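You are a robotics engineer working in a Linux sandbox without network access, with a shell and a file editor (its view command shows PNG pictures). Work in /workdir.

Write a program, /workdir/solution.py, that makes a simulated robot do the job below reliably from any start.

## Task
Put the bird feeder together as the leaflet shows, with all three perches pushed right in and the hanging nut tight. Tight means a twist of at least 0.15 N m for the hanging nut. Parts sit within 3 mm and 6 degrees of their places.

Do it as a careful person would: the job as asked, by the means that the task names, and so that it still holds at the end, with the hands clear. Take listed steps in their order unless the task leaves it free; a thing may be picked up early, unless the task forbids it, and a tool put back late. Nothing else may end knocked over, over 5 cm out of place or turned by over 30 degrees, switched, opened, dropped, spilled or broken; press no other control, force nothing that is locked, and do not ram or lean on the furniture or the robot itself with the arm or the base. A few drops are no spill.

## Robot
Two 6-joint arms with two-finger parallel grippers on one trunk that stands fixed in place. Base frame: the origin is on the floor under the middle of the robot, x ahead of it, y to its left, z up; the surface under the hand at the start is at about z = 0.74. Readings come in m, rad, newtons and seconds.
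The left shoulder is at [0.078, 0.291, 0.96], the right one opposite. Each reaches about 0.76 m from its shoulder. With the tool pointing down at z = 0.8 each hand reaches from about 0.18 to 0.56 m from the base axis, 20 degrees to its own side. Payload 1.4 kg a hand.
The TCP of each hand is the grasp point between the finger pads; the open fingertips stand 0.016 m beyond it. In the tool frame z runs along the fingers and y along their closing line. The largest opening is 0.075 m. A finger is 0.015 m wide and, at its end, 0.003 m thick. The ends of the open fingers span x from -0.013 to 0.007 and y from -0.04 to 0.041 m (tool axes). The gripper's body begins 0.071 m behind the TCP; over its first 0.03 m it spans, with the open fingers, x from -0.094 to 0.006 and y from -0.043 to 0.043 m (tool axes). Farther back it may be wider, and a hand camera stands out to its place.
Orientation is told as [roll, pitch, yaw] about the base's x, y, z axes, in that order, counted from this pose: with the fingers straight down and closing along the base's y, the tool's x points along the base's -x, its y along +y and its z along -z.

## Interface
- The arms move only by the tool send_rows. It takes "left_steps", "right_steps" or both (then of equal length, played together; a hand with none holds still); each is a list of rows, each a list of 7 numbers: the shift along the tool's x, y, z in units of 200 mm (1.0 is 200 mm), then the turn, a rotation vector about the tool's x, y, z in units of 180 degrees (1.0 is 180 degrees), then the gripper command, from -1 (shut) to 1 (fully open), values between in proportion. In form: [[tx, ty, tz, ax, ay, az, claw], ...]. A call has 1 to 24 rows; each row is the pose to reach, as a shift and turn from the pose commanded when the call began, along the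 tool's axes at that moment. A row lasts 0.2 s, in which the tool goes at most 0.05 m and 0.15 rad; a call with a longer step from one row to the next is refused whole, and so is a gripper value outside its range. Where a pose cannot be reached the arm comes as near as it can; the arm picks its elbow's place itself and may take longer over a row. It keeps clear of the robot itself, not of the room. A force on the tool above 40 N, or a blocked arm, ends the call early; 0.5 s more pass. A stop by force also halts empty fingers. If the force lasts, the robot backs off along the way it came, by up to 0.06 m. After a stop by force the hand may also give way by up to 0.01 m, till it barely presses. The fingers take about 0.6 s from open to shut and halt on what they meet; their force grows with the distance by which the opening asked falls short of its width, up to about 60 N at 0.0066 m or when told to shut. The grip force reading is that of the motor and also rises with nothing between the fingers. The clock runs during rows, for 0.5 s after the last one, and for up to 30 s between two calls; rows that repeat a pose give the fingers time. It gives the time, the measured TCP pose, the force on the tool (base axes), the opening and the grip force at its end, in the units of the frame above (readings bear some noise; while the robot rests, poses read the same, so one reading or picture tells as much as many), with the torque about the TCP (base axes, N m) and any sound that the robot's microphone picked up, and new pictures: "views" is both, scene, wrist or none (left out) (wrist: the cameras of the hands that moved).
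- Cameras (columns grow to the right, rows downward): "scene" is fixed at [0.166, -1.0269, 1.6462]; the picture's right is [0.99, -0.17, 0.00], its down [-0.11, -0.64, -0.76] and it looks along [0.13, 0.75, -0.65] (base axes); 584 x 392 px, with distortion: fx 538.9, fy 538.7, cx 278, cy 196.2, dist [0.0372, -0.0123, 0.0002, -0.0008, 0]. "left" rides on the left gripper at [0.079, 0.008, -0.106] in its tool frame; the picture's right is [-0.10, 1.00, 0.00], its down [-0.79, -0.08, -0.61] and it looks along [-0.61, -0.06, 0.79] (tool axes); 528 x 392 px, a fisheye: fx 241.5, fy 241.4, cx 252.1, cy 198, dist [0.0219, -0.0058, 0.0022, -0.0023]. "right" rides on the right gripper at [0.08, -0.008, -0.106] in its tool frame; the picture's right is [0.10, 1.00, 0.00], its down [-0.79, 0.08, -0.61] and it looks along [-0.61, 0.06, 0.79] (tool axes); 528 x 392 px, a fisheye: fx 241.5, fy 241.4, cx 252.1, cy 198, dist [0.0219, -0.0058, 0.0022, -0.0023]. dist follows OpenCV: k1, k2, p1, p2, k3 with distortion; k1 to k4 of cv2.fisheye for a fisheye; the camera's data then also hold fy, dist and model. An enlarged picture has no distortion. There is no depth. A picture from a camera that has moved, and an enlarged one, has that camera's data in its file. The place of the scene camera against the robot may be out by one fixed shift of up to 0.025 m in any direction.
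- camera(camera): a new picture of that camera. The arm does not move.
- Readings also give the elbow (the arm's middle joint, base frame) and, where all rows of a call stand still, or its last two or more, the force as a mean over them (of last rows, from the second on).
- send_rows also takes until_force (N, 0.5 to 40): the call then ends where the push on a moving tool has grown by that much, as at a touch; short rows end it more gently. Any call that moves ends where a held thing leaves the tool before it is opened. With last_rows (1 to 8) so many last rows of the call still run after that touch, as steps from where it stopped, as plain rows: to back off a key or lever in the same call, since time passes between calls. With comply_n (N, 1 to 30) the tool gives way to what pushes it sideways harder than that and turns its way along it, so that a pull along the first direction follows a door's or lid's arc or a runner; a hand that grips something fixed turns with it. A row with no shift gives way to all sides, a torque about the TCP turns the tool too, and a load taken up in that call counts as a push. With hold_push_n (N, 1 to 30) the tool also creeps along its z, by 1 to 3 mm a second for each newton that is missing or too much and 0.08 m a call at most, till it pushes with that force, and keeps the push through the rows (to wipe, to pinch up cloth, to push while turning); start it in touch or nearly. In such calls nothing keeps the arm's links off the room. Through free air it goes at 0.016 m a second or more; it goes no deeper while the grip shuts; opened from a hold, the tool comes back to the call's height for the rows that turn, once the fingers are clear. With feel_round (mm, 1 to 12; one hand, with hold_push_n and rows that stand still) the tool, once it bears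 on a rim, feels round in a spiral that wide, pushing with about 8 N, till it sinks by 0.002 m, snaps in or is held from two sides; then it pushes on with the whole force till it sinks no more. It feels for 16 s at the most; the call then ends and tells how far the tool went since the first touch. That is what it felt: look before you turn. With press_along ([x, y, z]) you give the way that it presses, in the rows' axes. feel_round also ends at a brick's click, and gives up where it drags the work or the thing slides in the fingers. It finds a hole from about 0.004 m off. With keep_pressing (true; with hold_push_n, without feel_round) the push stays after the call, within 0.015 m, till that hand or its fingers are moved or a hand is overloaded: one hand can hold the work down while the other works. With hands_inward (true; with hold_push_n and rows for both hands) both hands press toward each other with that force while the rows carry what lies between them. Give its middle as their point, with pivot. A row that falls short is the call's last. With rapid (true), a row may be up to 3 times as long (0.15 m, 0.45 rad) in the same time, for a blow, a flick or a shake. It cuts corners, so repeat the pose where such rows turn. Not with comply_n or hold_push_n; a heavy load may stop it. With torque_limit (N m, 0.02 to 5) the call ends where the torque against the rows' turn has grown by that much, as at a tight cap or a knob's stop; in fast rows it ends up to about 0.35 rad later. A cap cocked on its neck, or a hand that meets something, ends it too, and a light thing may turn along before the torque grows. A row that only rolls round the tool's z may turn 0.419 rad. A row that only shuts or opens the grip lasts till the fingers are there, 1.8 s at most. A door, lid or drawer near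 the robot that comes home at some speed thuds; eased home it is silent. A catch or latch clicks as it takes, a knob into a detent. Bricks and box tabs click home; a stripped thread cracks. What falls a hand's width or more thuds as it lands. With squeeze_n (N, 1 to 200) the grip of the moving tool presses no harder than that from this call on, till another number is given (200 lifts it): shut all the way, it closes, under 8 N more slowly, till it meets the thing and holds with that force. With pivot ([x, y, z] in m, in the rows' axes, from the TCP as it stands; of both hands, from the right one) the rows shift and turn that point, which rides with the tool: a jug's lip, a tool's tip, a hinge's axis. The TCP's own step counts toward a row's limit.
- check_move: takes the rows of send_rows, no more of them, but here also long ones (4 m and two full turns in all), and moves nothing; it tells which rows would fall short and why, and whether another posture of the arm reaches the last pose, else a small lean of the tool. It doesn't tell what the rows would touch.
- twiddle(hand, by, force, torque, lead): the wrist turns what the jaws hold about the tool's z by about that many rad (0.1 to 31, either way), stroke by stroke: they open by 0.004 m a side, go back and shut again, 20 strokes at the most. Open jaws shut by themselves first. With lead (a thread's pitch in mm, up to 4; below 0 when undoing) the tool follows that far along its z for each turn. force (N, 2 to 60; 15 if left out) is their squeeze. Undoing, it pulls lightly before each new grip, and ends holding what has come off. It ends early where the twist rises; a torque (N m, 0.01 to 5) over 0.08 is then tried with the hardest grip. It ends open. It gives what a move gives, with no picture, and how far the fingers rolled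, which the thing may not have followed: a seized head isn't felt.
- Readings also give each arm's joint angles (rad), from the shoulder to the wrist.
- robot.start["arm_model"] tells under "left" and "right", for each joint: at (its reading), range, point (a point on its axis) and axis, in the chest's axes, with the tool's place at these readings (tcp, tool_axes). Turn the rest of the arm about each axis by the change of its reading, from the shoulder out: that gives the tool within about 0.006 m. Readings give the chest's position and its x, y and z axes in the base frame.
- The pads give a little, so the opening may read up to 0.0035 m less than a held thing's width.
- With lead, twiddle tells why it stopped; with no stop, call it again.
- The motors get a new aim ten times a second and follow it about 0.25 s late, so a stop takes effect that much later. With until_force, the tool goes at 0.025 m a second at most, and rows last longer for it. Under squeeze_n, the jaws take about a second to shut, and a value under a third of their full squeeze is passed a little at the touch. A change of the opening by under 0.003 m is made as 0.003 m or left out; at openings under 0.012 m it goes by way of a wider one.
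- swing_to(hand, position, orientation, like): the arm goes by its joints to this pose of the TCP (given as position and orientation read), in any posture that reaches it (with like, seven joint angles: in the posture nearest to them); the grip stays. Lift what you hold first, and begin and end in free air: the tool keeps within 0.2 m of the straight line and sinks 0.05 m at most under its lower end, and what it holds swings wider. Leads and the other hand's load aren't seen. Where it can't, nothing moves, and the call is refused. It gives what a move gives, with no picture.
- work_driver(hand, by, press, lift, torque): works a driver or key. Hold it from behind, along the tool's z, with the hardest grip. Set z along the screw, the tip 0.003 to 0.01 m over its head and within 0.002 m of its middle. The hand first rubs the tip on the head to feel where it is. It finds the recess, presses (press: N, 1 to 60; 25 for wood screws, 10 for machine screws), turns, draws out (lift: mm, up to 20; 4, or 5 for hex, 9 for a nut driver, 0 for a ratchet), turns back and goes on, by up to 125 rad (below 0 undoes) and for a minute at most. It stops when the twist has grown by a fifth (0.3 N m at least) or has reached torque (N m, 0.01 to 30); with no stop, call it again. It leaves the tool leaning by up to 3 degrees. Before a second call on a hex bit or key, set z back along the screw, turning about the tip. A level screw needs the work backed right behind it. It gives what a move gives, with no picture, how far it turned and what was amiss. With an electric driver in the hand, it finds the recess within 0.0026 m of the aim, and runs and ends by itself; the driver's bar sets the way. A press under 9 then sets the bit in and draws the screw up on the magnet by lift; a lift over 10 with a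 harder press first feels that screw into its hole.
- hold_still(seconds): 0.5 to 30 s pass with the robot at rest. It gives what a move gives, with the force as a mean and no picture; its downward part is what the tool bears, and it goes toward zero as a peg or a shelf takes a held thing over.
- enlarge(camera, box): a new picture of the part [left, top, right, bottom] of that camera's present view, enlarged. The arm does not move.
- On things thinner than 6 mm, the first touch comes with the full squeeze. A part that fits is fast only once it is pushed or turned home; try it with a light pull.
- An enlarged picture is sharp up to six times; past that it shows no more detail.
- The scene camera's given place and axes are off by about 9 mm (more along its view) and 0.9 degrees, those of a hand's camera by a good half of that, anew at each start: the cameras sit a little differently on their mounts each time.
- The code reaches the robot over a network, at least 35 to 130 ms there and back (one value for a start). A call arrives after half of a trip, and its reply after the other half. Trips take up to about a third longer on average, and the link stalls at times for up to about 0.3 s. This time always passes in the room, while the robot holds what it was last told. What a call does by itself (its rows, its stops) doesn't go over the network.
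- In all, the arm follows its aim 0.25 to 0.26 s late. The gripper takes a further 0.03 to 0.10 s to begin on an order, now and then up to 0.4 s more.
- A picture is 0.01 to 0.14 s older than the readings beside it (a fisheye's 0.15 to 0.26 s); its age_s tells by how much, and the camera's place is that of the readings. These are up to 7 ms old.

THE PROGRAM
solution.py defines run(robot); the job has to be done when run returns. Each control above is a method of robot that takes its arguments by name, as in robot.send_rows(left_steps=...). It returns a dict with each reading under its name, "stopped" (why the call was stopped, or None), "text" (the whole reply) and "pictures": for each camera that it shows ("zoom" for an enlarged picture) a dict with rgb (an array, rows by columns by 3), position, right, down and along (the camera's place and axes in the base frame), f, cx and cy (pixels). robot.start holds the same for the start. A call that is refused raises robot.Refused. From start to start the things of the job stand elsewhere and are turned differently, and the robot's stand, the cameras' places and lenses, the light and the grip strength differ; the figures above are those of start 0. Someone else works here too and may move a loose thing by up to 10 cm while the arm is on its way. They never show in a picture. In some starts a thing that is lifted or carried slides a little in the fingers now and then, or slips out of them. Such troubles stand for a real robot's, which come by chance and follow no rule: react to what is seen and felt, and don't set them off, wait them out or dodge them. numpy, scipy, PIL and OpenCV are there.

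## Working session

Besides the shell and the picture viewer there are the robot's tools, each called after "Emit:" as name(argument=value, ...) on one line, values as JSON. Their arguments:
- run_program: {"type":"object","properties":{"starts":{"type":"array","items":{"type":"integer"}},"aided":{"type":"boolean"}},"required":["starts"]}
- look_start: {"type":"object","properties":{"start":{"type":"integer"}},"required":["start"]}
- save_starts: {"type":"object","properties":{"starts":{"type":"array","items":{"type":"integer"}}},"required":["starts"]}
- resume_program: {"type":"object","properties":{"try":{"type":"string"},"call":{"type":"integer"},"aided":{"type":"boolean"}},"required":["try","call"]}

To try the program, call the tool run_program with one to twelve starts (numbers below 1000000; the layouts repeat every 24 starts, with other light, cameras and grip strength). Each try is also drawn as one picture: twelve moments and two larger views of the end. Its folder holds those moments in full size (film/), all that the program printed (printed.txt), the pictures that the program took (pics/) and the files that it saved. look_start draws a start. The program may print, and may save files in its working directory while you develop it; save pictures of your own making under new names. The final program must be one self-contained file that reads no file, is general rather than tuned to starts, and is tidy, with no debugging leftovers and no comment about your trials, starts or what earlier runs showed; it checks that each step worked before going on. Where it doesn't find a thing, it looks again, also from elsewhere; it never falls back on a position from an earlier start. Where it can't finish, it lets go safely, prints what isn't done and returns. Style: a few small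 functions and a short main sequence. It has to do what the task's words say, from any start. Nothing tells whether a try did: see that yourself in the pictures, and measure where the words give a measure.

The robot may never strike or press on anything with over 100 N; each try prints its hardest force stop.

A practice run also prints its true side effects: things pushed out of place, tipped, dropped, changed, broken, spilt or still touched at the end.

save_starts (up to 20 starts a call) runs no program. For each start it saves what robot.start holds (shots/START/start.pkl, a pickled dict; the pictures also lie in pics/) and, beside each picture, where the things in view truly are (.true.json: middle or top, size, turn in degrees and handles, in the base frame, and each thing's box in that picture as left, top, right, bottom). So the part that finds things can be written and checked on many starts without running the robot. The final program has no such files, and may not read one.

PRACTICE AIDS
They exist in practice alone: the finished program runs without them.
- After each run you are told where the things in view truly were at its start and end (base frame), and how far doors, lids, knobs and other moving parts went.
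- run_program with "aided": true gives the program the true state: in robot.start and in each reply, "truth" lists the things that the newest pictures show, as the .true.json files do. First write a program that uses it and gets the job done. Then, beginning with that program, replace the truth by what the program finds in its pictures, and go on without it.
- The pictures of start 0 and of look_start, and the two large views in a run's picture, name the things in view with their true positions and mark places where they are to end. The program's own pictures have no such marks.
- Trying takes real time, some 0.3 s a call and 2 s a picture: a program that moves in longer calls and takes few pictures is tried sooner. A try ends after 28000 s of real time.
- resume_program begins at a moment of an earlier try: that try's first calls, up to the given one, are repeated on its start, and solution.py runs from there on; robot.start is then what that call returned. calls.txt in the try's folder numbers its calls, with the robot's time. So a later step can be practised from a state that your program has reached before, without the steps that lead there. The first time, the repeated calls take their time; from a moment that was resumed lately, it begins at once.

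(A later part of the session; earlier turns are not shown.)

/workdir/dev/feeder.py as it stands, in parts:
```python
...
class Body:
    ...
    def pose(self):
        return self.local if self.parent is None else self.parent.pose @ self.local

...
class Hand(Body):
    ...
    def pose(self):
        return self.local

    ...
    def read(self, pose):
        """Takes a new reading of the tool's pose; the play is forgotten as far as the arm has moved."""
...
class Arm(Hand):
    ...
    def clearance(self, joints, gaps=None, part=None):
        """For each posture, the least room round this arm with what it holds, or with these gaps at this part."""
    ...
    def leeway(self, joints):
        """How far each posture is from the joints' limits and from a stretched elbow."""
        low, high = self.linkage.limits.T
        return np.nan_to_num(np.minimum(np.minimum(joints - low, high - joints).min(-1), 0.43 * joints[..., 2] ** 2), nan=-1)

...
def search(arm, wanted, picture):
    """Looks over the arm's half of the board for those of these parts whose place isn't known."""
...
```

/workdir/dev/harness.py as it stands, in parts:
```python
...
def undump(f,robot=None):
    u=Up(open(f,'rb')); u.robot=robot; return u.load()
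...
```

View /workdir/runs/062_start64/film.png

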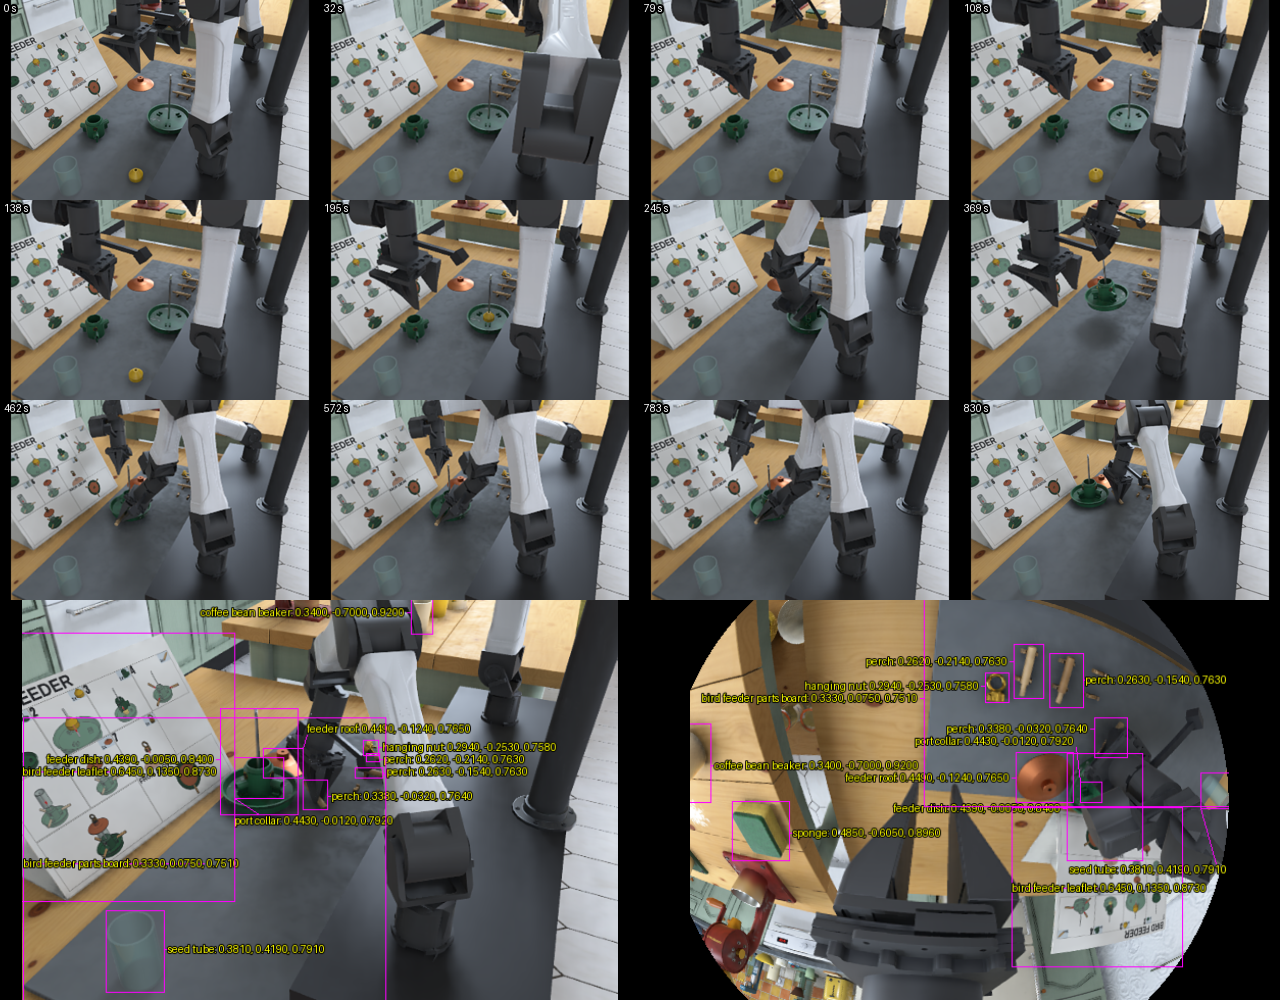

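```bash
cd /workdir; awk '$1>=199 && $1<=465' runs/062_start64/log.txt | grep -vE 'see . (roof|tube|nut|cone)' | cut -c1-140 | head -230
```

```text
 199    0.0 resumed /workdir/runs/061_start64/ck_s2.pkl
 199    0.0 MARK s2 call 199
 203  311.4 see L dish ok agree 0.85 chi 7.1 size 135 [-2.3  4.2  0.   0.3  0.2  0. ] 0.6s
 206  311.4 see R perch ok agree 0.92 chi 0.2 size 88 [-0.2 -0.2  0.2 -0.  -0.   0. ] 0.2s
 207  311.4 see R perch ok agree 0.97 chi 0.1 size 106 [-0.  -0.1  0.  -0.  -0.  -0. ] 0.1s
 208  311.4 see R perch ok agree 0.97 chi 0.1 size 115 [-0.1 -0.1  0.2  0.   0.  -0. ] 0.2s
 209  311.4 > sweep []
 209  311.4 > grasp right dish
 213  351.4 see R dish ok agree 0.92 chi 7.5 size 200 [-2.4  2.4  1.1  0.4  0.2  0.2] 0.3s
 215  353.4 see R dish ok agree 0.92 chi 1.8 size 200 [-0.7  1.  -0.   0.2  0.1  0.1] 0.4s
 217  357.4    grip r 0.0054 [0.9, 0.0, -0.3]
 222  362.4 see R dish ok agree 0.94 chi 1.7 size 193 [-0.6  1.9  2.3  0.5 -0.  -1. ] 0.5s
 222  362.4 > set_down right dish [0.39 0.06]
 225  373.0 see R dish ok agree 0.92 chi 0.1 size 189 [-0.   0.2 -0.   0.1 -0.2 -0.2] 0.4s
 228  377.7 > let_go 
 233  384.3 see R collar ok agree 0.76 chi 1.8 size 147 [-4.2  2.2 -1.2 -0.3  0.3  0.2] 0.6s
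 234  384.3 see R dish ok agree 0.83 chi 0.8 size 200 [-0.2 -0.2 -0.3  0.   0.1  0. ] 0.5s
 236  391.5 > plan perch left 0.22 135s
 236  391.5 > grasp left perch
 240  400.8 see L perch ok agree 0.96 chi 7.9 size 200 [ 1.1  0.6  3.1 -0.7  0.8  0.2] 0.2s
 242  402.6 see L perch ok agree 0.97 chi 14.4 size 200 [ 1.3  1.1  0.7 -0.1  0.4  0.1] 0.2s
 244  406.3    grip l 0.0105 [-0.1, -1.4, 2.4]
 247  409.0 see L perch ok agree 0.93 chi 0.8 size 197 [ 0.5  0.1  1.8  0.   0.1 -0. ] 0.2s
 251  418.6 see L collar ok agree 0.67 chi 8.8 size 192 [-0.9 -1.9 -0.4 -0.1  0.8 -0.1] 0.5s
 252  418.6 see L dish ok agree 0.73 chi 2.3 size 183 [-0.5 -0.2  0.2 -0.2  0.1  0.1] 0.3s
 256  425.2 see L perch ok agree 0.89 chi 0.7 size 200 [-0.1 -0.1  0.5 -0.4 -0.2 -0.1] 0.1s
 257  425.2 see L collar NO agree 0.00 chi 0.1 size 200 [-0.2 -0.1 -0.1  0.   0.  -0. ] 0.2s
 265  433.4    sink from [ 0.2  1.4 52.8  0.1  0.5  0.5] doubt 1.05
 266  434.4    sink want 46.8 [-0.2  0.3 45.1 -0.3  0.3  0. ] [-0.6, 1.7, 1.4]
 267  435.3    sink want 40.8 [-0.2  0.8 42.5  0.  -0.4  0. ] [-1.1, 1.8, 0.6]
 268  436.3    sink want 34.8 [-0.2  0.9 33.2 -0.1  0.1 -0. ] [-2.1, 2.7, 1.0]
 268  436.3 TRIAL 0 (0, 0) True None [ 4.2 11.2  9.1  8.5  8.9  6. ]
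 270  441.0 > watch_across 
 272  445.2 see L perch ok agree 0.92 chi 0.1 size 200 [-0.2  0.2  0.1  0.1  0.  -0. ] 0.2s
 273  445.2 see L collar NO agree 0.00 chi 0.0 size 200 [ 0.2 -0.1  0.2 -0.  -0.   0. ] 0.2s
 274  445.2 see R perch ok agree 0.85 chi 2.4 size 169 [ 0.2 -1.5 -1.6 -0.4  0.   0.2] 0.2s
 275  445.2 see R collar ok agree 0.80 chi 3.2 size 200 [ 0.2  0.1 -1.5 -0.3 -0.1  0.1] 0.5s
 279  450.6    sink from [-0.7  0.5 51.4 -0.1  0.7 -0.4] doubt 0.90
 280  452.2    sink want 45.4 [-0.5  1.7 44.8 -0.4  0.5 -0.2] [0.4, 0.8, 0.5]
 281  453.1    sink want 39.4 [ 0.2  1.8 38.6 -0.3  0.4 -0.1] [0.5, 1.5, -0.7]
 282  454.1    sink want 32.0 [-0.2  1.6 31.4 -0.3  0.5  0. ] [-0.6, 1.5, 0.0]
 282  454.1 TRIAL 1 (0, 0) True None [ 4.2 11.2  9.1  8.4  8.9  6. ]
 284  455.8 see L perch ok agree 0.91 chi 0.1 size 200 [-0.1  0.  -0.1  0.1  0.  -0. ] 0.2s
 285  455.8 see L collar NO agree 0.00 chi 0.1 size 200 [ 0.2 -0.2  0.2 -0.  -0.   0. ] 0.2s
 286  455.8 see R perch ok agree 0.88 chi 0.4 size 170 [ 0.2 -0.4  0.4 -0.1 -0.1  0.1] 0.3s
 287  455.8 see R collar ok agree 0.80 chi 1.1 size 200 [-0.2 -0.1 -0.9 -0.1 -0.   0.1] 0.8s
 291  461.5    sink from [-0.4  0.7 52.3 -0.1  1.1  0.4] doubt 0.88
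 292  462.5    sink want 46.3 [ 0.4 -0.4 47.4 -0.1  0.1  0.3] [-1.2, 1.6, 0.2]
 293  463.4    sink want 40.3 [ 1.  -1.4 45.1  0.2 -0.7  0.4] [-0.8, 2.4, 1.4]
 293  463.4    sink failed
 293  463.4    wiggle
 295  471.1    sink from [ 0.2  2.1 43.8 -0.3  0.5  0.3] doubt 0.93
 296  472.1    sink want 37.8 [ 1.3 -2.  44.8  0.9 -1.5  0.4] [0.4, 1.3, 0.3]
 296  472.1    sink failed
 296  472.1 TRIAL 2 (0, -1.5) False False [ 4.2 11.7  9.1  8.4  9.   6.4]
 299  474.6 see L perch ok agree 0.91 chi 0.1 size 200 [-0.2  0.   0.   0.1  0.  -0.1] 0.2s
 300  474.6 see L collar NO agree 0.00 chi 0.2 size 200 [ 0.1 -0.4  0.3 -0.1 -0.  -0. ] 0.2s
 301  474.6 see R perch ok agree 0.88 chi 1.2 size 169 [ 0.9 -0.   0.7 -0.1 -0.1  0.1] 0.2s
 302  474.6 see R collar ok agree 0.82 chi 1.6 size 200 [-0.8 -0.2 -0.8 -0.1  0.   0.2] 0.5s
 308  481.9    sink from [-0.5 -0.3 50.9  0.1  1.  -0.3] doubt 0.86
 309  483.4    sink want 44.9 [ 1.1 -1.2 45.5  0.4  0.   0.1] [-0.4, 1.5, 0.1]
 310  484.4    sink want 38.9 [ 1.2 -2.1 45.   0.7 -1.2 -0.1] [0.0, 2.1, 0.2]
 310  484.4    sink failed
 310  484.4    wiggle
 312  492.1    sink from [ 0.2  3.2 44.   0.3  0.4  0.3] doubt 0.93
 313  493.1    sink want 38.0 [ 1.6 -1.7 45.2  0.7 -1.5  0.5] [1.2, 0.2, -0.3]
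 313  493.1    sink failed
 313  493.1 TRIAL 3 (1.5, 0) False False [ 4.3 11.6  8.8  9.   9.7  6.4]
 316  495.6 see L perch ok agree 0.89 chi 0.0 size 200 [-0.1 -0.   0.  -0.1 -0.  -0.1] 0.2s
 317  495.6 see L collar NO agree 0.00 chi 0.2 size 200 [ 0.4 -0.3  0.4 -0.1 -0.1  0. ] 0.3s
 318  495.6 see R perch ok agree 0.86 chi 0.8 size 170 [ 0.8 -0.5  0.7 -0.1 -0.1  0.1] 0.2s
 319  495.6 see R collar ok agree 0.78 chi 0.8 size 200 [ 0.  -0.2 -0.7 -0.  -0.  -0.1] 0.5s
 327  504.7    sink from [ 0.4 -0.4 50.9  0.   1.2 -0.8] doubt 0.91
 328  506.2    sink want 44.9 [ 0.1  0.2 45.6  0.2 -0.   0.2] [0.3, 0.1, 0.4]
 329  507.2    sink want 38.9 [ 0.4  0.1 41.   0.3 -0.3  0.1] [-1.2, 1.9, 0.3]
 330  508.2    sink want 32.0 [-0.3  0.3 33.5  0.2 -0.3  0. ] [-0.5, 2.6, 0.6]
 330  508.2 TRIAL 4 (0, 1.5) True None [ 4.4 11.9  8.5  8.2  9.2  5.2]
 332  509.9 see L perch ok agree 0.91 chi 0.0 size 200 [-0.2  0.1  0.2 -0.1 -0.  -0.1] 0.2s
 333  509.9 see L collar NO agree 0.00 chi 0.2 size 200 [ 0.4 -0.1  0.3 -0.  -0.1  0. ] 0.2s
 334  509.9 see R perch ok agree 0.85 chi 1.2 size 170 [ 0.7 -0.9  0.9 -0.1 -0.1  0.1] 0.1s
 335  509.9 see R collar ok agree 0.81 chi 1.0 size 200 [ 0.2 -0.1 -0.5 -0.1 -0.  -0.4] 0.6s
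 337  513.5    sink from [ 0.1  0.3 50.7  0.3 -0.1  0. ] doubt 0.86
 338  514.4    sink want 44.7 [-0.5  0.5 45.5  0.1  0.1  0. ] [0.3, -0.1, 0.5]
 339  515.4    sink want 38.7 [-0.3  0.  44.8  0.2 -1.   0.1] [-0.9, 1.9, 0.7]
 339  515.4    sink failed
 339  515.4    wiggle
 341  523.1    sink from [ 0.8  0.1 43.4 -0.4  0.6 -0. ] doubt 0.92
 342  524.0    sink want 37.4 [ 0.3 -1.2 44.6  0.7 -1.5 -0.2] [-0.5, 2.5, 0.5]
 342  524.0    sink failed
 342  524.0 TRIAL 5 (-1.5, 0) False False [ 4.3 11.9  8.5  7.3  9.2  5.2]
 344  525.0 see L perch ok agree 0.91 chi 0.0 size 200 [-0.1  0.   0.  -0.  -0.  -0.1] 0.1s
 345  525.0 see L collar NO agree 0.00 chi 0.2 size 200 [ 0.1 -0.4  0.3 -0.1 -0.  -0. ] 0.3s
 346  525.0 see R perch ok agree 0.86 chi 1.4 size 171 [ 1.  -0.4  0.7 -0.1 -0.1  0.1] 0.1s
 347  525.0 see R collar ok agree 0.81 chi 1.2 size 200 [-0.  -0.6 -0.5 -0.1 -0.1  0.2] 0.5s
 353  532.1    sink from [-0.3 -0.1 51.7 -0.1  1.2 -0.3] doubt 0.87
 354  533.7    sink want 45.7 [ 0.6  0.3 46.  -0.   0.3 -0.1] [-1.5, 1.8, 0.6]
 355  534.7    sink want 39.7 [ 0.6 -0.8 45.2  0.2 -1.  -0.1] [-0.6, 2.4, 0.3]
 355  534.7    sink failed
 355  534.7    wiggle
 357  542.4    sink from [ 0.4  1.2 44.  -0.3  0.3  0.1] doubt 0.92
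 358  543.3    sink want 38.0 [ 0.8 -1.1 45.2  0.4 -1.5 -0. ] [-0.7, 2.4, 0.6]
 358  543.3    sink failed
 358  543.3 TRIAL 6 (0, -2.5) False False [ 4.3 11.8  8.1  7.5  9.4  5.7]
 360  544.3 see L perch ok agree 0.93 chi 0.0 size 200 [-0.1  0.1  0.1 -0.  -0.  -0. ] 0.2s
 361  544.3 see L collar NO agree 0.00 chi 0.1 size 200 [ 0.2 -0.2  0.2 -0.  -0.   0. ] 0.2s
 362  544.3 see R perch ok agree 0.82 chi 1.4 size 170 [ 1.1 -0.6  0.7 -0.1 -0.1  0.1] 0.2s
 363  544.3 see R collar ok agree 0.79 chi 0.5 size 200 [ 0.  -0.2 -0.5 -0.  -0.   0.2] 0.6s
 365  547.8    sink from [ 0.2 -0.1 51.3 -0.1  0.9 -0.3] doubt 0.85
 366  549.4    sink want 45.3 [ 0.1  0.9 44.7 -0.1  0.3 -0.5] [-1.2, 1.6, 0.6]
 367  550.3    sink want 39.3 [-1.2  2.4 41.9 -0.1 -0.  -0.6] [0.3, 2.0, -0.4]
 368  551.9    sink want 32.0 [-1.3  2.3 32.3 -0.1  0.1 -0.5] [-0.5, 1.3, 0.8]
 368  551.9 TRIAL 7 (2.5, 0) True None [ 4.1 12.1  8.4  7.5  9.   6.7]
 371  554.6 see L perch ok agree 0.92 chi 0.1 size 200 [-0.1  0.1  0.   0.2 -0.   0.1] 0.1s
 372  554.6 see L collar NO agree 0.00 chi 0.0 size 200 [ 0.2 -0.   0.1 -0.  -0.   0. ] 0.2s
 373  554.6 see R perch ok agree 0.85 chi 1.2 size 171 [ 1.  -0.5  0.8 -0.  -0.1  0.1] 0.1s
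 374  554.6 see R collar ok agree 0.83 chi 3.4 size 200 [-0.4  1.2 -0.4 -0.1  0.   0.1] 0.5s
 380  561.9    sink from [-0.7  0.7 53.  -0.1  0.5 -0.8] doubt 0.86
 381  563.5    sink want 47.0 [ 1.9 -0.6 48.3 -0.  -0.   0.1] [-0.2, 1.1, 0.6]
 382  564.5    sink want 41.0 [ 1.2 -0.4 42.9 -0.  -0.3  0.1] [-0.8, 2.5, 1.4]
 383  565.5    sink want 35.0 [ 0.8 -0.1 37.8  0.  -0.4  0.1] [0.1, 0.8, 0.0]
 384  566.4    sink want 32.0 [ 1.   0.1 33.1 -0.3 -0.1  0. ] [0.9, 2.0, 1.0]
 384  566.4 TRIAL 8 (0, 2.5) True None [ 4.2 12.1  8.4  6.5  9.3  6.7]
 390  572.0 see L perch ok agree 0.91 chi 0.1 size 200 [ 0.1  0.1 -0.1  0.3  0.1  0.2] 0.1s
 391  572.0 see L collar NO agree 0.00 chi 0.3 size 200 [ 0.4 -0.4  0.5 -0.1 -0.1  0. ] 0.3s
 392  572.0 see R perch ok agree 0.87 chi 1.9 size 172 [ 1.2 -0.3  1.   0.  -0.   0.2] 0.2s
 393  572.0 see R collar ok agree 0.81 chi 0.2 size 200 [-0.2  0.1 -0.4 -0.  -0.   0.1] 0.5s
 397  577.4    sink from [ 0.5  0.3 51.5 -0.1 -0.1 -0.4] doubt 0.89
 398  578.4    sink want 45.5 [ 0.9 -0.8 45.8 -0.2  0.1  0.1] [-0.4, 0.8, 0.7]
 399  579.3    sink want 39.5 [ 0.5 -1.6 44.2  0.2 -0.6 -0.2] [-0.9, 3.4, 1.1]
 399  579.3    sink failed
 399  579.3    wiggle
 401  587.0    sink from [ 0.3  1.4 42.7 -0.2  0.4  0.1] doubt 0.92
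 402  588.0    sink want 36.7 [ 1.1 -2.3 43.8  0.6 -1.5  0.2] [-0.5, 3.0, -0.4]
 402  588.0    sink failed
 402  588.0 TRIAL 9 (-2.5, 0) False False [ 4.1 13.9  8.4  5.4  9.4  5.8]
 404  589.6 see L perch ok agree 0.92 chi 0.1 size 200 [-0.2  0.1  0.3 -0.1  0.  -0.1] 0.2s
 405  589.6 see L collar NO agree 0.00 chi 0.3 size 200 [ 0.4 -0.4  0.5 -0.1 -0.1  0. ] 0.3s
 406  589.6 see R perch ok agree 0.86 chi 1.2 size 170 [ 0.4 -0.9  0.9 -0.1 -0.   0.1] 0.2s
 407  589.6 see R collar ok agree 0.79 chi 4.0 size 200 [ 0.2 -1.4 -0.3 -0.1 -0.  -0.1] 0.7s
 411  595.3    sink from [-1.   0.1 51.3 -0.1  1.7  0.4] doubt 0.84
 412  596.9    sink want 45.3 [ 0.1 -0.1 45.8 -0.1  0.3  0.2] [-0.6, 1.0, 0.8]
 413  597.9    sink want 39.3 [ 0.6 -0.1 44.4  0.2 -0.7  0.1] [-1.3, 3.0, 1.4]
 413  597.9    sink failed
 413  597.9    wiggle
 415  605.6    sink from [-2.3 -2.3 27.8 -0.8  3.5 -0.3] doubt 0.92
 416  607.3    sink want 32.0 [-0.7  1.9 29.  -0.2  0.6 -0.3] [-1.5, 1.0, 1.9]
 416  607.3 TRIAL 10 (0, 0) False True [ 4.  13.6  8.1  5.8  9.4  5.6]
 418  609.1 see L perch ok agree 0.92 chi 0.0 size 200 [-0.1  0.   0.1 -0.1 -0.  -0.1] 0.2s
 419  609.1 see L collar NO agree 0.00 chi 0.2 size 200 [ 0.4 -0.3  0.4 -0.1 -0.1  0. ] 0.2s
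 420  609.1 see R perch ok agree 0.87 chi 1.3 size 171 [ 1.  -0.5  0.9 -0.  -0.1  0.1] 0.1s
 421  609.1 see R collar ok agree 0.82 chi 0.7 size 200 [ 0.1  0.4 -0.2 -0.   0.   0.4] 0.5s
 424  613.4    sink from [-0.4 -0.8 50.7 -0.2  1.8  0.6] doubt 0.84
 425  614.9    sink want 44.7 [ 0.3 -0.8 45.2 -0.  -0.2  0. ] [-1.2, 1.7, 0.6]
 426  615.9    sink want 38.7 [ 0.5 -1.5 44.4  0.3 -1.1  0. ] [-0.5, 2.6, 1.2]
 426  615.9    sink failed
 426  615.9    wiggle
 428  623.6    sink from [ 0.3  1.  43.2 -0.3  0.6  0.1] doubt 0.90
 429  624.5    sink want 37.2 [ 1.  -1.5 44.5  0.6 -1.3  0. ] [-0.7, 1.5, 0.3]
 429  624.5    sink failed
 429  624.5 TRIAL 11 (1, -1) False False [ 4.  13.6  8.1  5.8  9.4  5.5]
 432  626.5 see L perch ok agree 0.92 chi 0.0 size 200 [-0.1  0.   0.1 -0.  -0.  -0.1] 0.2s
 433  626.5 see L collar NO agree 0.00 chi 0.3 size 200 [ 0.4 -0.4  0.4 -0.1 -0.1  0. ] 0.4s
 434  626.5 see R perch ok agree 0.87 chi 0.7 size 172 [ 0.6 -0.5  0.6 -0.1 -0.1  0.1] 0.2s
 435  626.5 see R collar ok agree 0.80 chi 1.0 size 200 [-0.2 -0.7 -0.2 -0.  -0.  -0.3] 0.6s
 439  632.2    sink from [ 0.1  0.8 52.   0.2  1.3  0.2] doubt 0.86
 440  633.8    sink want 46.0 [ 0.4 -0.8 48.1  0.1 -0.4 -0.1] [-0.9, 0.2, 0.1]
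 441  634.7    sink want 40.0 [ 0.8 -2.4 45.   0.  -0.8  0.2] [-0.2, 2.7, 1.5]
 441  634.7    sink failed
 441  634.7    wiggle
 443  642.5    sink from [ 0.9  1.2 43.7 -0.4  0.4 -0. ] doubt 0.91
 444  643.4    sink want 37.7 [ 0.7 -2.  44.9  0.1 -1.4  0.1] [-0.4, 2.9, -0.2]
 444  643.4    sink failed
 444  643.4 TRIAL 12 (-1, -1) False False [ 4.3 13.6  7.7  6.6  9.7  6. ]
 447  645.3 see L perch ok agree 0.89 chi 0.0 size 200 [-0.1  0.1  0.1 -0.  -0.  -0.1] 0.3s
 448  645.3 see L collar NO agree 0.00 chi 0.3 size 200 [ 0.1 -0.6  0.4 -0.1 -0.1 -0. ] 0.3s
 449  645.3 see R perch ok agree 0.85 chi 11.2 size 172 [ 1.8  1.3  0.7  0.1 -0.2  0.4] 0.2s
 450  645.3 see R collar ok agree 0.80 chi 0.5 size 200 [ 0.  -0.2 -0.5 -0.   0.  -0.2] 0.6s
 457  653.8    sink from [ 0.4  0.6 52.4  0.1  1.4  0.6] doubt 0.87
 458  655.4    sink want 46.4 [ 0.8 -0.9 47.4 -0.1  0.4  0.4] [-0.9, 1.8, 0.9]
 459  656.3    sink want 40.4 [ 0.8 -2.  45.8  0.4 -1.   0.3] [0.0, 1.4, -0.3]
 459  656.3    sink failed
 459  656.3    wiggle
 461  664.0    sink from [-0.1  1.4 44.4 -0.2  0.6  0.4] doubt 0.92
 462  665.0    sink want 38.4 [ 2.6 -1.4 45.7  0.7 -1.3  0.5] [-0.5, 2.1, 1.0]
 462  665.0    sink failed
 462  665.0 TRIAL 13 (0, 0) False False [ 4.2 14.   7.6  7.3  9.7  5.8]
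 462  665.0 > enter 
```

```bash
cd /workdir; awk '$1>=465' runs/062_start64/log.txt | grep -vE 'see . (roof|tube|nut|cone)' | cut -c1-420 | head -150
```

```text
 466  668.5 see L perch ok agree 0.92 chi 0.1 size 200 [-0.2  0.1  0.1  0.1 -0.  -0.1] 0.2s
 467  668.5 see L collar NO agree 0.00 chi 0.2 size 200 [ 0.4 -0.3  0.4 -0.1 -0.1  0. ] 0.2s
 468  668.5 see L dish NO agree 0.00 chi 0.0 size 200 [ 0.   0.1 -0.   0.   0.   0. ] 0.2s
 469  671.1 > watch_across 
 471  672.2 see R collar ok agree 0.80 chi 4.4 size 200 [ 0.3 -1.4 -0.7 -0.1  0.   0. ] 0.5s
 472  672.2 see R dish ok agree 0.86 chi 9.7 size 200 [-0.3  0.8  0.1  0.  -0.  -0. ] 0.5s
 473  672.2 see R perch ok agree 0.86 chi 4.2 size 171 [ 1.1 -1.9  0.7 -0.2 -0.  -0. ] 0.2s
 481  681.4    sink from [-0.  -0.4 51.1  0.2  1.2 -0.6] doubt 0.87
 482  682.9    sink want 45.1 [ 0.7 -1.4 46.3  0.3 -0.1 -0. ] [-0.6, 1.1, 0.6]
 483  683.9    sink want 39.1 [ 1.3 -2.3 45.4  0.6 -1.1  0.2] [-0.4, 2.5, -0.4]
 483  683.9    sink failed
 483  683.9    wiggle
 485  691.6    sink from [ 0.2  2.4 44.  -0.2  0.4  0.2] doubt 0.92
 486  692.5    sink want 38.0 [ 0.9 -3.1 45.3  0.8 -1.6  0.3] [-1.0, 2.7, -0.4]
 486  692.5    sink failed
 489  695.0 see L perch ok agree 0.92 chi 0.2 size 200 [-0.3  0.3  0.3 -0.  -0.  -0. ] 0.2s
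 490  695.0 see L collar NO agree 0.00 chi 0.2 size 200 [ 0.5 -0.3  0.4 -0.1 -0.1  0. ] 0.2s
 491  695.0 see L dish NO agree 0.00 chi 0.0 size 200 [ 0.1  0.1 -0.   0.   0.   0. ] 0.2s
 492  695.0 see R perch ok agree 0.86 chi 1.5 size 172 [ 0.9 -0.9  0.4 -0.1 -0.   0.1] 0.3s
 493  695.0 see R collar ok agree 0.81 chi 0.8 size 200 [-0.5 -0.1 -0.8 -0.   0.   0.1] 0.5s
 494  695.0 see R dish ok agree 0.85 chi 5.4 size 200 [-0.   0.5 -0.1  0.1  0.  -0. ] 0.5s
 495  699.5 > watch_across 
 497  700.6 see R collar ok agree 0.80 chi 4.9 size 200 [ 0.8 -0.7  0.1 -0.1  0.1  0. ] 0.8s
 498  700.6 see R dish ok agree 0.86 chi 3.8 size 200 [ 0.2  0.4  0.4  0.   0.1 -0. ] 0.4s
 499  700.6 see R perch ok agree 0.89 chi 1.3 size 170 [ 0.3 -0.1  0.8  0.1 -0.1  0.1] 0.2s
 502  705.2    sink from [ 0.3 -0.7 50.1  0.   1.7  0.1] doubt 0.78
 503  706.7    sink want 44.1 [ 1.5 -2.2 45.5  0.2 -0.1  0.5] [-1.7, 1.5, 1.1]
 504  707.7    sink want 38.1 [ 1.7 -3.1 44.9  0.6 -1.3  0.5] [-1.7, 2.5, 0.7]
 504  707.7    sink failed
 504  707.7    wiggle
 506  715.4    sink from [-0.3  1.8 43.7  0.   0.5  0.3] doubt 0.89
 507  716.4    sink want 37.7 [ 2.1 -2.7 45.   0.8 -1.4  0.4] [-1.0, 1.6, 1.2]
 507  716.4    sink failed
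 509  717.9 see L perch ok agree 0.92 chi 0.1 size 200 [-0.3  0.2  0.3 -0.1 -0.  -0.1] 0.3s
 510  717.9 see L collar NO agree 0.00 chi 0.2 size 200 [ 0.5 -0.3  0.3 -0.1 -0.1  0. ] 0.3s
 511  717.9 see L dish NO agree 0.00 chi 0.0 size 200 [ 0.   0.1 -0.   0.   0.   0. ] 0.2s
 512  717.9 see R perch ok agree 0.90 chi 1.3 size 169 [ 0.4 -0.8  0.5 -0.  -0.   0.2] 0.2s
 513  717.9 see R collar ok agree 0.81 chi 0.5 size 200 [-0.2 -0.4  0.2 -0.   0.1  0. ] 0.6s
 514  717.9 see R dish ok agree 0.84 chi 3.6 size 200 [ 0.2  0.4  0.3  0.   0.  -0. ] 0.4s
 519  725.5    sink from [-0.4 -0.  52.9  0.   1.2  0.1] doubt 0.83
 520  727.0    sink want 46.9 [ 1.6 -1.8 48.6  0.3 -0.   0.2] [-0.3, 0.5, 0.8]
 521  728.0    sink want 40.9 [ 2.4 -1.8 45.2  0.6 -0.6  0.2] [-0.2, 1.9, 1.6]
 522  729.5    sink want 34.9 [ 3.5 -3.8 45.1  0.8 -1.7  0.9] [-1.3, 3.3, 1.2]
 522  729.5    sink failed
 522  729.5    wiggle
 524  737.2    sink from [ 0.2  4.3 44.1  0.2  0.6  0.8] doubt 0.92
 525  738.2    sink want 38.1 [ 2.  -3.2 45.3  0.8 -1.1  0.3] [-1.2, 2.7, 0.3]
 525  738.2    sink failed
 527  739.2 see L perch ok agree 0.93 chi 0.1 size 200 [-0.2  0.1  0.1 -0.   0.  -0.1] 0.2s
 528  739.2 see L collar NO agree 0.00 chi 0.2 size 200 [ 0.5 -0.3  0.4 -0.1 -0.1  0. ] 0.4s
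 529  739.2 see L dish NO agree 0.00 chi 0.0 size 200 [ 0.1 -0.   0.1 -0.  -0.   0. ] 0.1s
 530  739.2 see R perch ok agree 0.89 chi 1.2 size 168 [ 0.6 -0.9  0.6  0.  -0.1  0.2] 0.1s
 531  739.2 see R collar ok agree 0.79 chi 0.3 size 200 [ 0.2  0.   0.  -0.1  0.1 -0.2] 0.5s
 532  739.2 see R dish ok agree 0.86 chi 3.1 size 200 [-0.2  0.3 -0.   0.   0.1 -0. ] 0.3s
 533  743.4 > watch_across 
 535  746.3 see R collar NO agree 0.50 chi 9.3 size 155 [-2.6  0.4 -2.4 -0.2  0.5  0. ] 0.5s
 536  746.3 see R collar NO agree 0.51 chi 12.9 size 145 [  7.7   5.3 -11.4   3.1  -1.9   3.6] 0.6s
 537  746.3 see R dish NO agree 0.75 chi 53.3 size 200 [ 6.8  7.   4.1  0.9 -1.1  0.3] 0.3s
 538  746.3 see R dish ok agree 0.89 chi 9.1 size 200 [ 6.9  6.4  2.3 -0.1  0.4 -7.4] 0.4s
 539  746.3 see R perch NO agree 0.18 chi 0.6 size 141 [ 0.2  0.6 -0.1  0.1 -0.1  0. ] 0.2s
 540  746.3 see R perch ok agree 0.83 chi 8.1 size 141 [ 7.9  7.6  3.9 -1.7  2.5  0.2] 0.2s
 547  756.7    sink from [ 0.5 -0.  49.7  0.1  0.5 -0.7] doubt 2.22
 548  758.3    sink want 43.7 [ 1.1 -0.6 46.1 -0.1  0.2 -0.1] [-0.2, 1.2, 1.2]
 549  759.2    sink want 37.7 [ 0.7 -1.1 45.3  0.2 -1.3 -0.2] [-0.4, 2.6, 1.3]
 549  759.2    sink failed
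 549  759.2    wiggle
 551  767.0    sink from [ 0.1  0.4 44.2 -0.3  0.7 -0.1] doubt 2.24
 552  767.9    sink want 38.2 [ 0.8 -0.7 45.9  0.1 -1.4 -0.2] [-0.9, 1.0, 0.3]
 552  767.9    sink failed
 554  768.9 see L perch NO agree 0.88 chi 73.6 size 200 [-7.6 -6.6 -3.8  0.7  0.1 -0.4] 0.3s
 555  768.9 see L perch ok agree 0.95 chi 6.5 size 175 [-7.8 -6.5 -3.6  0.7  0.3 -0.4] 0.3s
 556  768.9 see L collar NO agree 0.00 chi 2.7 size 200 [ 1.8 -1.4  1.3 -0.2 -0.2  0. ] 0.4s
 557  768.9 see L dish NO agree 0.00 chi 0.2 size 200 [-0.5 -0.3  0.  -0.   0.  -0. ] 0.2s
 558  768.9 see R perch NO agree 0.52 chi 36.2 size 147 [6.4 1.9 1.8 0.  3.1 0. ] 0.1s
 559  768.9 see R perch ok agree 0.81 chi 5.0 size 148 [ 6.6  5.4  3.6 -1.9  3.4  0.2] 0.2s
 560  768.9 see R collar ok agree 0.63 chi 36.0 size 163 [-0.9 -1.2  1.2  0.1 -0.1  6.7] 0.7s
 561  768.9 see R dish ok agree 0.90 chi 7.1 size 200 [0.3 1.  1.6 0.  0.1 0.1] 0.5s
 563  775.5    sink from [ 0.3 -0.1 50.  -0.2  0.4 -0.4] doubt 1.91
 564  777.0    sink want 44.0 [-0.4  0.1 46.5  0.2 -0.3 -0.2] [-0.8, 2.0, 0.6]
 565  778.0    sink want 38.0 [-0.1 -0.3 46.2  0.4 -1.7 -0.3] [-0.7, 2.8, 0.8]
 565  778.0    sink failed
 565  778.0    wiggle
 567  785.7    sink from [-0.1 -1.2 44.7 -0.1  0.3 -0.4] doubt 1.95
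 568  786.6    sink want 38.7 [ 0.2  0.3 46.1  0.4 -1.7 -0.3] [-0.7, 1.7, 0.7]
 568  786.6    sink failed
 568  786.6 !! trouble: the perch does not go in
 568  786.6    at [('attempt', 1763), ('do_step', 1754), ('fit_perch', 1556), ('enter', 1524)]
 569  786.6 see L dish NO agree 0.00 chi 14.3 size 200 [-3.7 -2.9 -0.1  0.2 -0.  -0.3] 0.3s
 569  786.6 > sweep []
 570  787.9   reply send_rows None ["right hand out of reach, approached as far as the arm can: row 1 (row 1: the arm can't take that pose from this posture; short by 0.01 m and 0.017 rad)"]
 570  787.9 > set_down left perch [ 0.29 -0.1 ]
 571  791.7   reply send_rows None ['left hand out of reach, approached as far as the arm can: row 16 (row 16: the arm would meet the other arm; short by 0.012 m and 0.07 rad)', 'the left forearm leant on something, up to 7 N']
 571  791.7 !! trouble: the arms are in each other's way
 571  791.7    at [('attempt', 1763), ('do_step', 1752), ('free_hands', 1728), ('set_down', 1426), ('travel', 932), ('try_travel', 941), ('follow', 773), ('<genexpr>', 773), ('send', 748)]
 572  791.7 see L dish NO agree 0.23 chi 9.0 size 186 [ 1.9  3.4  1.4  0.1 -0.1 -0.7] 0.5s
 573  791.7 see L dish NO agree 0.19 chi 15.5 size 120 [  7.7 -17.6   0.1  -0.1  -0.   19.7] 0.4s
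 574  791.7 see R dish NO agree 0.11 chi 11.0 size 200 [-3.3 -1.3  0.4 -0.   0.  -0.1] 0.5s
 575  791.7 see R dish NO agree 0.18 chi 7.9 size 200 [ -8.2  -4.2   0.1  -0.   -0.  -18.9] 0.6s
 576  791.7 see L collar NO agree 0.12 chi 12.1 size 183 [-4.6  2.  -1.4  0.4  0.2 -1.2] 0.7s
 577  791.7 see L collar NO agree 0.17 chi 18.8 size 157 [  6.2  11.2 -11.6   8.4  -1.1  -2.2] 0.6s
 577  791.7 > sweep ['dish']
 579  791.7 see L dish NO agree 0.41 chi 5.9 size 157 vs 0.41 [ 29.  -28.6   0.3  -0.1  -0.1  -5.3] 1.7s
 580  791.7 see L dish NO agree 0.54 chi 12.4 size 123 vs 0.53 [-54.8 -28.7   0.9  -0.2  -0.1  -4. ] 1.7s
 582  791.7 see R dish ok agree 0.90 chi 3.8 size 131 vs 0.90 [ 30.4 -15.3   0.3  -0.    0.    3.6] 2.1s
 586  815.2 > set_down left perch [ 0.29 -0.1 ]
 586  815.2 REFUSED send_rows row 1 steps farther than a row can; nothing moved
 586  815.2 !! trouble: a move was refused: row 1 steps farther than a row can; nothing moved
 586  815.2    at [('attempt', 1763), ('do_step', 1752), ('free_hands', 1728), ('set_down', 1426), ('travel', 932), ('try_travel', 941), ('follow', 773), ('<genexpr>', 773), ('send', 742)]
 587  815.2 see L dish NO agree 0.18 chi 9.8 size 162 [-2.2 -4.3 -0.7 -0.2  0.1  0.1] 0.4s
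 588  815.2 see L dish NO agree 0.49 chi 4.5 size 153 [ -6.8 -10.5   0.1  -0.2   0.   -0.9] 0.5s
 589  815.2 see R dish NO agree 0.24 chi 20.4 size 200 [-6.6 -6.3 -4.1 -0.4  0.6 -0.3] 0.5s
 590  815.2 see R dish NO agree 0.41 chi 7.8 size 191 [-11.2 -12.4  -1.6  -0.1   0.2  -2.8] 0.4s
 591  815.2 see L collar NO agree 0.29 chi 25.1 size 187 [-0.7 -7.1 -1.1 -0.2  0.  -0. ] 0.6s
 592  815.2 see L collar NO agree 0.41 chi 16.1 size 164 [  3.7 -14.2   1.   -4.6  -3.8  11.5] 0.5s
 592  815.2 > sweep ['dish']
 594  815.2 see L dish NO agree 0.00 chi 11.6 size 120 vs 0.00 [ 46.7 -27.4   0.8   0.1  -0.1 -10.9] 1.4s
 596  815.2 see R dish NO agree 0.41 chi 5.3 size 155 vs 0.38 [-23.5  32.3  -0.2   0.    0.   -6.1] 2.0s
 596  815.2 REFUSED send_rows row 1 steps farther than a row can; nothing moved
 596  815.2 !! trouble: a move was refused: row 1 steps farther than a row can; nothing moved
 596  815.2    at [('attempt', 1763), ('do_step', 1751), ('take_stock', 1192), ('sweep', 1179), ('try_travel', 941), ('follow', 773), ('<genexpr>', 773), ('send', 742)]
 596  815.2 > sweep ['dish']
 598  815.2 see L dish NO agree 0.00 chi 10.3 size 120 vs 0.00 [ 46.5 -28.5   0.3   0.   -0.   -9.1] 1.6s
 600  815.2 see R dish NO agree 0.37 chi 5.4 size 155 vs 0.36 [-23.7  33.8  -0.4  -0.    0.    3.3] 1.7s
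 600  815.2 REFUSED send_rows row 1 steps farther than a row can; nothing moved
 600  815.2 !! trouble: a move was refused: row 1 steps farther than a row can; nothing moved
 600  815.2    at [('attempt', 1763), ('do_step', 1751), ('take_stock', 1192), ('sweep', 1179), ('try_travel', 941), ('follow', 773), ('<genexpr>', 773), ('send', 742)]
 600  815.2 !! not done: perch
 600  815.2 > set_down left perch [ 0.29 -0.1 ]
 600  815.2 REFUSED send_rows row 1 steps farther than a row can; nothing moved
 600  815.2 !! trouble: a move was refused: row 1 steps farther than a row can; nothing moved
 600  815.2    at [('attempt', 1763), ('free_hands', 1728), ('set_down', 1426), ('travel', 932), ('try_travel', 941), ('follow', 773), ('<genexpr>', 773), ('send', 742)]
 600  815.2 > set_down left perch [ 0.29 -0.1 ]
 600  815.2 REFUSED send_rows row 1 steps farther than a row can; nothing moved
 600  815.2 !! trouble: a move was refused: row 1 steps farther than a row can; nothing moved
 600  815.2    at [('attempt', 1763), ('free_hands', 1728), ('set_down', 1426), ('travel', 932), ('try_travel', 941), ('follow', 773), ('<genexpr>', 773), ('send', 742)]
 600  815.2 > set_down left perch [ 0.29 -0.1 ]
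 600  815.2 REFUSED send_rows row 1 steps farther than a row can; nothing moved
 600  815.2 !! trouble: a move was refused: row 1 steps farther than a row can; nothing moved
 600  815.2    at [('attempt', 1763), ('free_hands', 1728), ('set_down', 1426), ('travel', 932), ('try_travel', 941), ('follow', 773), ('<genexpr>', 773), ('send', 742)]
 600  815.2 > set_down left perch [ 0.29 -0.1 ]
 600  815.2 REFUSED send_rows row 1 steps farther than a row can; nothing moved
 600  815.2 !! trouble: a move was refused: row 1 steps farther than a row can; nothing moved
 600  815.2    at [('attempt', 1763), ('free_hands', 1728), ('set_down', 1426), ('travel', 932), ('try_travel', 941), ('follow', 773), ('<genexpr>', 773), ('send', 742)]
 600  815.2 > set_down left perch [ 0.29 -0.1 ]
 600  815.2 REFUSED send_rows row 1 steps farther than a row can; nothing moved
 600  815.2 !! trouble: a move was refused: row 1 steps farther than a row can; nothing moved
 600  815.2    at [('attempt', 1763), ('free_hands', 1728), ('set_down', 1426), ('travel', 932), ('try_travel', 941), ('follow', 773), ('<genexpr>', 773), ('send', 742)]
 600  815.2 MARK end call 600
```

```bash
cd /workdir; python3 - <<'E'
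import glob,re,numpy as np
for f in sorted(glob.glob('runs/0[3-6]*/log.txt')):
    L=open(f).read().split('\n'); out=[]
    for i,l in enumerate(L):
        m=re.search(r'sink from \[(.*?)\]',l)
        if m and 48<float(m.group(1).split()[2])<56:
            steps=[]; j=i+1
            while 'sink want' in L[j] or 'force' in L[j]:
                if 'sink want' in L[j]: steps.append([float(x) for x in re.search(r'\[(.*?)\]',L[j]).group(1).split()])
                j+=1
            if steps and len(steps)>1:
                ok='sink failed' not in L[j]
                out.append('%s(%.1f,%.1f|%.0f)'%('OK' if ok else 'x',steps[0][1],steps[1][1],steps[1][2]))
    if out: print(f[5:16],' '.join(out))
E
```

```text
056_start7/ OK(-0.9,-0.5|37)
057_start7/ OK(-0.1,0.3|38) x(-6.4,-4.2|46) OK(2.1,0.2|37) x(-0.7,-0.0|44) OK(-0.2,-0.6|40)
061_start64 OK(0.8,0.4|38) x(-1.3,-1.7|46) x(6.7,0.2|46) x(5.4,2.3|48) x(-2.4,-2.6|46) x(-2.3,-1.8|46) x(0.2,0.3|44) x(-2.0,-1.8|46) x(-0.7,-0.2|44) x(-0.8,-0.7|46) x(-1.1,-1.4|46) x(-2.2,-1.9|46) x(-1.3,-1.6|46) x(-0.5,-0.9|45) x(-0.2,-0.4|46) OK(0.8,0.4|40)
062_start64 OK(0.3,0.8|42) OK(1.7,1.8|39) x(-0.4,-1.4|45) x(-1.2,-2.1|45) OK(0.2,0.1|41) x(0.5,0.0|45) x(0.3,-0.8|45) OK(0.9,2.4|42) OK(-0.6,-0.4|43) x(-0.8,-1.6|44) x(-0.1,-0.1|44) x(-0.8,-1.5|44) x(-0.8,-2.4|45) x(-0.9,-2.0|46) x(-1.4,-2.3|45) x(-2.2,-3.1|45) x(-1.8,-1.8|45) x(-0.6,-1.1|45) x(0.1,-0.3|46)
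```

```bash
cd /workdir; python3 - <<'E'
import sys; sys.path.insert(0,'dev')
from harness import *
for n in (287,532,535,561,569,572,582,587,600):
    b,side,i,ref,a=undump(f'runs/062_start64/m/{n:04d}.pkl')
    for a in b.arms: print(n,a.side[0],a.joints,'lead',((a.aim-a.joints)*1e3).round(),a.pose[:3,3].round(3),a.pose[:3,2].round(2),'clear',a.clearance(a.joints[None]).round(3),'leeway',a.leeway(a.joints).round(2))
print(a.linkage.limits)
E
sed -n '1,3p;85,92p;370,390p' runs/062_start64/calls.txt; ls runs/062_start64/film
```

```text
287 l [ 0.74  0.47  2.35 -0.09  2.13 -0.78] lead [ -2. -10.   5.  -4.  -4.  -6.] [0.37 0.17 0.79] [ 0.61  0.18 -0.77] clear [0.01] leeway 0.71
287 r [0.46 1.16 0.64 1.44 0.91 1.7 ] lead [-0.  9. -8.  8. -6.  5.] [0.45 0.04 0.89] [-0.37  0.49 -0.79] clear [0.03] leeway 0.1
532 l [ 0.75  0.47  2.36 -0.11  2.13 -0.77] lead [ -4. -13.  -3.   0.  -7.  -3.] [0.37 0.17 0.79] [ 0.62  0.17 -0.76] clear [0.01] leeway 0.7
532 r [0.45 1.2  0.59 1.43 0.91 1.69] lead [  0. -10.  13.   0.   6.  -4.] [0.46 0.04 0.88] [-0.35  0.5  -0.79] clear [0.02] leeway 0.11
535 l [ 0.75  0.47  2.36 -0.11  2.13 -0.77] lead [ -4. -13.  -3.   0.  -7.  -3.] [0.37 0.17 0.79] [ 0.62  0.17 -0.76] clear [0.01] leeway 0.7
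535 r [0.67 1.18 0.3  1.1  0.94 1.77] lead [  3. -10.   8.  -9.   7.  -5.] [0.46 0.18 0.98] [-0.05  0.7  -0.72] clear [0.02] leeway 0.04
561 l [ 0.72  0.49  2.44 -0.34  2.11 -0.97] lead [ -2. -12.  -5.  12.  -6.  -3.] [0.39 0.17 0.79] [ 0.68  0.11 -0.72] clear [0.01] leeway 0.62
561 r [0.68 1.19 0.32 1.1  0.94 1.77] lead [  2. -15.  -6.  -7.   6.  -5.] [0.45 0.18 0.97] [-0.06  0.69 -0.72] clear [0.03] leeway 0.04
569 l [ 0.82  0.56  2.33 -0.17  2.29 -0.76] lead [  6.  13. -15.  -0. -13.   7.] [0.38 0.15 0.79] [ 0.7   0.24 -0.68] clear [-0.] leeway 0.73
569 r [0.68 1.19 0.32 1.1  0.94 1.77] lead [  2. -15.  -6.  -7.   6.  -5.] [0.45 0.18 0.97] [-0.06  0.69 -0.72] clear [0.03] leeway 0.04
572 l [0.94 0.92 1.34 0.87 1.82 0.44] lead [  84.  193. -427.  400. -312.  535.] [ 0.33 -0.03  0.77] [ 0.21  0.15 -0.97] clear [-0.07] leeway 0.67
572 r [0.68 1.19 0.32 1.1  0.94 1.77] lead [-3. -9.  7.  7.  6. -6.] [0.45 0.18 0.97] [-0.06  0.69 -0.72] clear [-0.07] leeway 0.04
582 l [0.94 0.92 1.33 0.87 1.81 0.44] lead [  84.  192. -424.  399. -306.  535.] [ 0.33 -0.03  0.77] [ 0.21  0.15 -0.97] clear [-0.07] leeway 0.66
582 r [0.65 1.18 0.31 1.11 0.94 1.75] lead [18. -1. 11. -9.  5. 11.] [0.46 0.17 0.97] [-0.05  0.69 -0.73] clear [-0.07] leeway 0.04
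587 l [0.95 0.93 1.33 0.87 1.79 0.44] lead [  75.  190. -419.  396. -290.  530.] [ 0.32 -0.03  0.77] [ 0.2   0.14 -0.97] clear [0.] leeway 0.66
587 r [-0.13 -0.01  1.72  1.33  1.55 -0.13] lead [ 3. -0.  7. -5.  6.  4.] [ 0.3  -0.33  1.  ] [ 0.06 -0.   -1.  ] clear [0.06] leeway 0.21
600 l [0.95 0.93 1.33 0.87 1.79 0.44] lead [  73.  190. -419.  397. -288.  529.] [ 0.32 -0.03  0.77] [ 0.19  0.14 -0.97] clear [0.] leeway 0.66
600 r [-0.13 -0.01  1.73  1.33  1.55 -0.13] lead [ 4.  2.  4. -4.  7.  4.] [ 0.3  -0.33  1.  ] [ 0.06 -0.   -1.  ] clear [0.06] leeway 0.21
[[-2.58  3.02]
 [-1.54  2.06]
 [ 0.03  3.05]
 [-1.54  1.54]
 [ 0.03  3.11]
 [-2.06  2.06]]
1 2.4 s send_rows
2 2.4 s enlarge
3 7.4 s send_rows
85 149.4 s send_rows
86 153.3 s send_rows
87 153.5 s enlarge
88 155.3 s send_rows
89 155.3 s enlarge
90 157.2 s send_rows
91 160.3 s send_rows
92 162.7 s send_rows
370 554.6 s send_rows
371 554.8 s enlarge
372 555.0 s enlarge
373 555.3 s enlarge
374 555.6 s enlarge
375 557.1 s send_rows
376 558.0 s send_rows
377 559.0 s send_rows
378 559.9 s send_rows
379 560.9 s send_rows
380 561.9 s send_rows
381 563.5 s send_rows
382 564.5 s send_rows
383 565.5 s send_rows
384 566.4 s send_rows
385 568.2 s send_rows
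386 569.1 s send_rows
387 570.0 s send_rows
388 571.0 s send_rows
389 572.0 s send_rows
390 572.0 s enlarge
00_0s.png
01_32s.png
02_79s.png
03_108s.png
04_138s.png
05_195s.png
06_245s.png
07_369s.png
08_462s.png
09_572s.png
10_783s.png
11_830s.png
```

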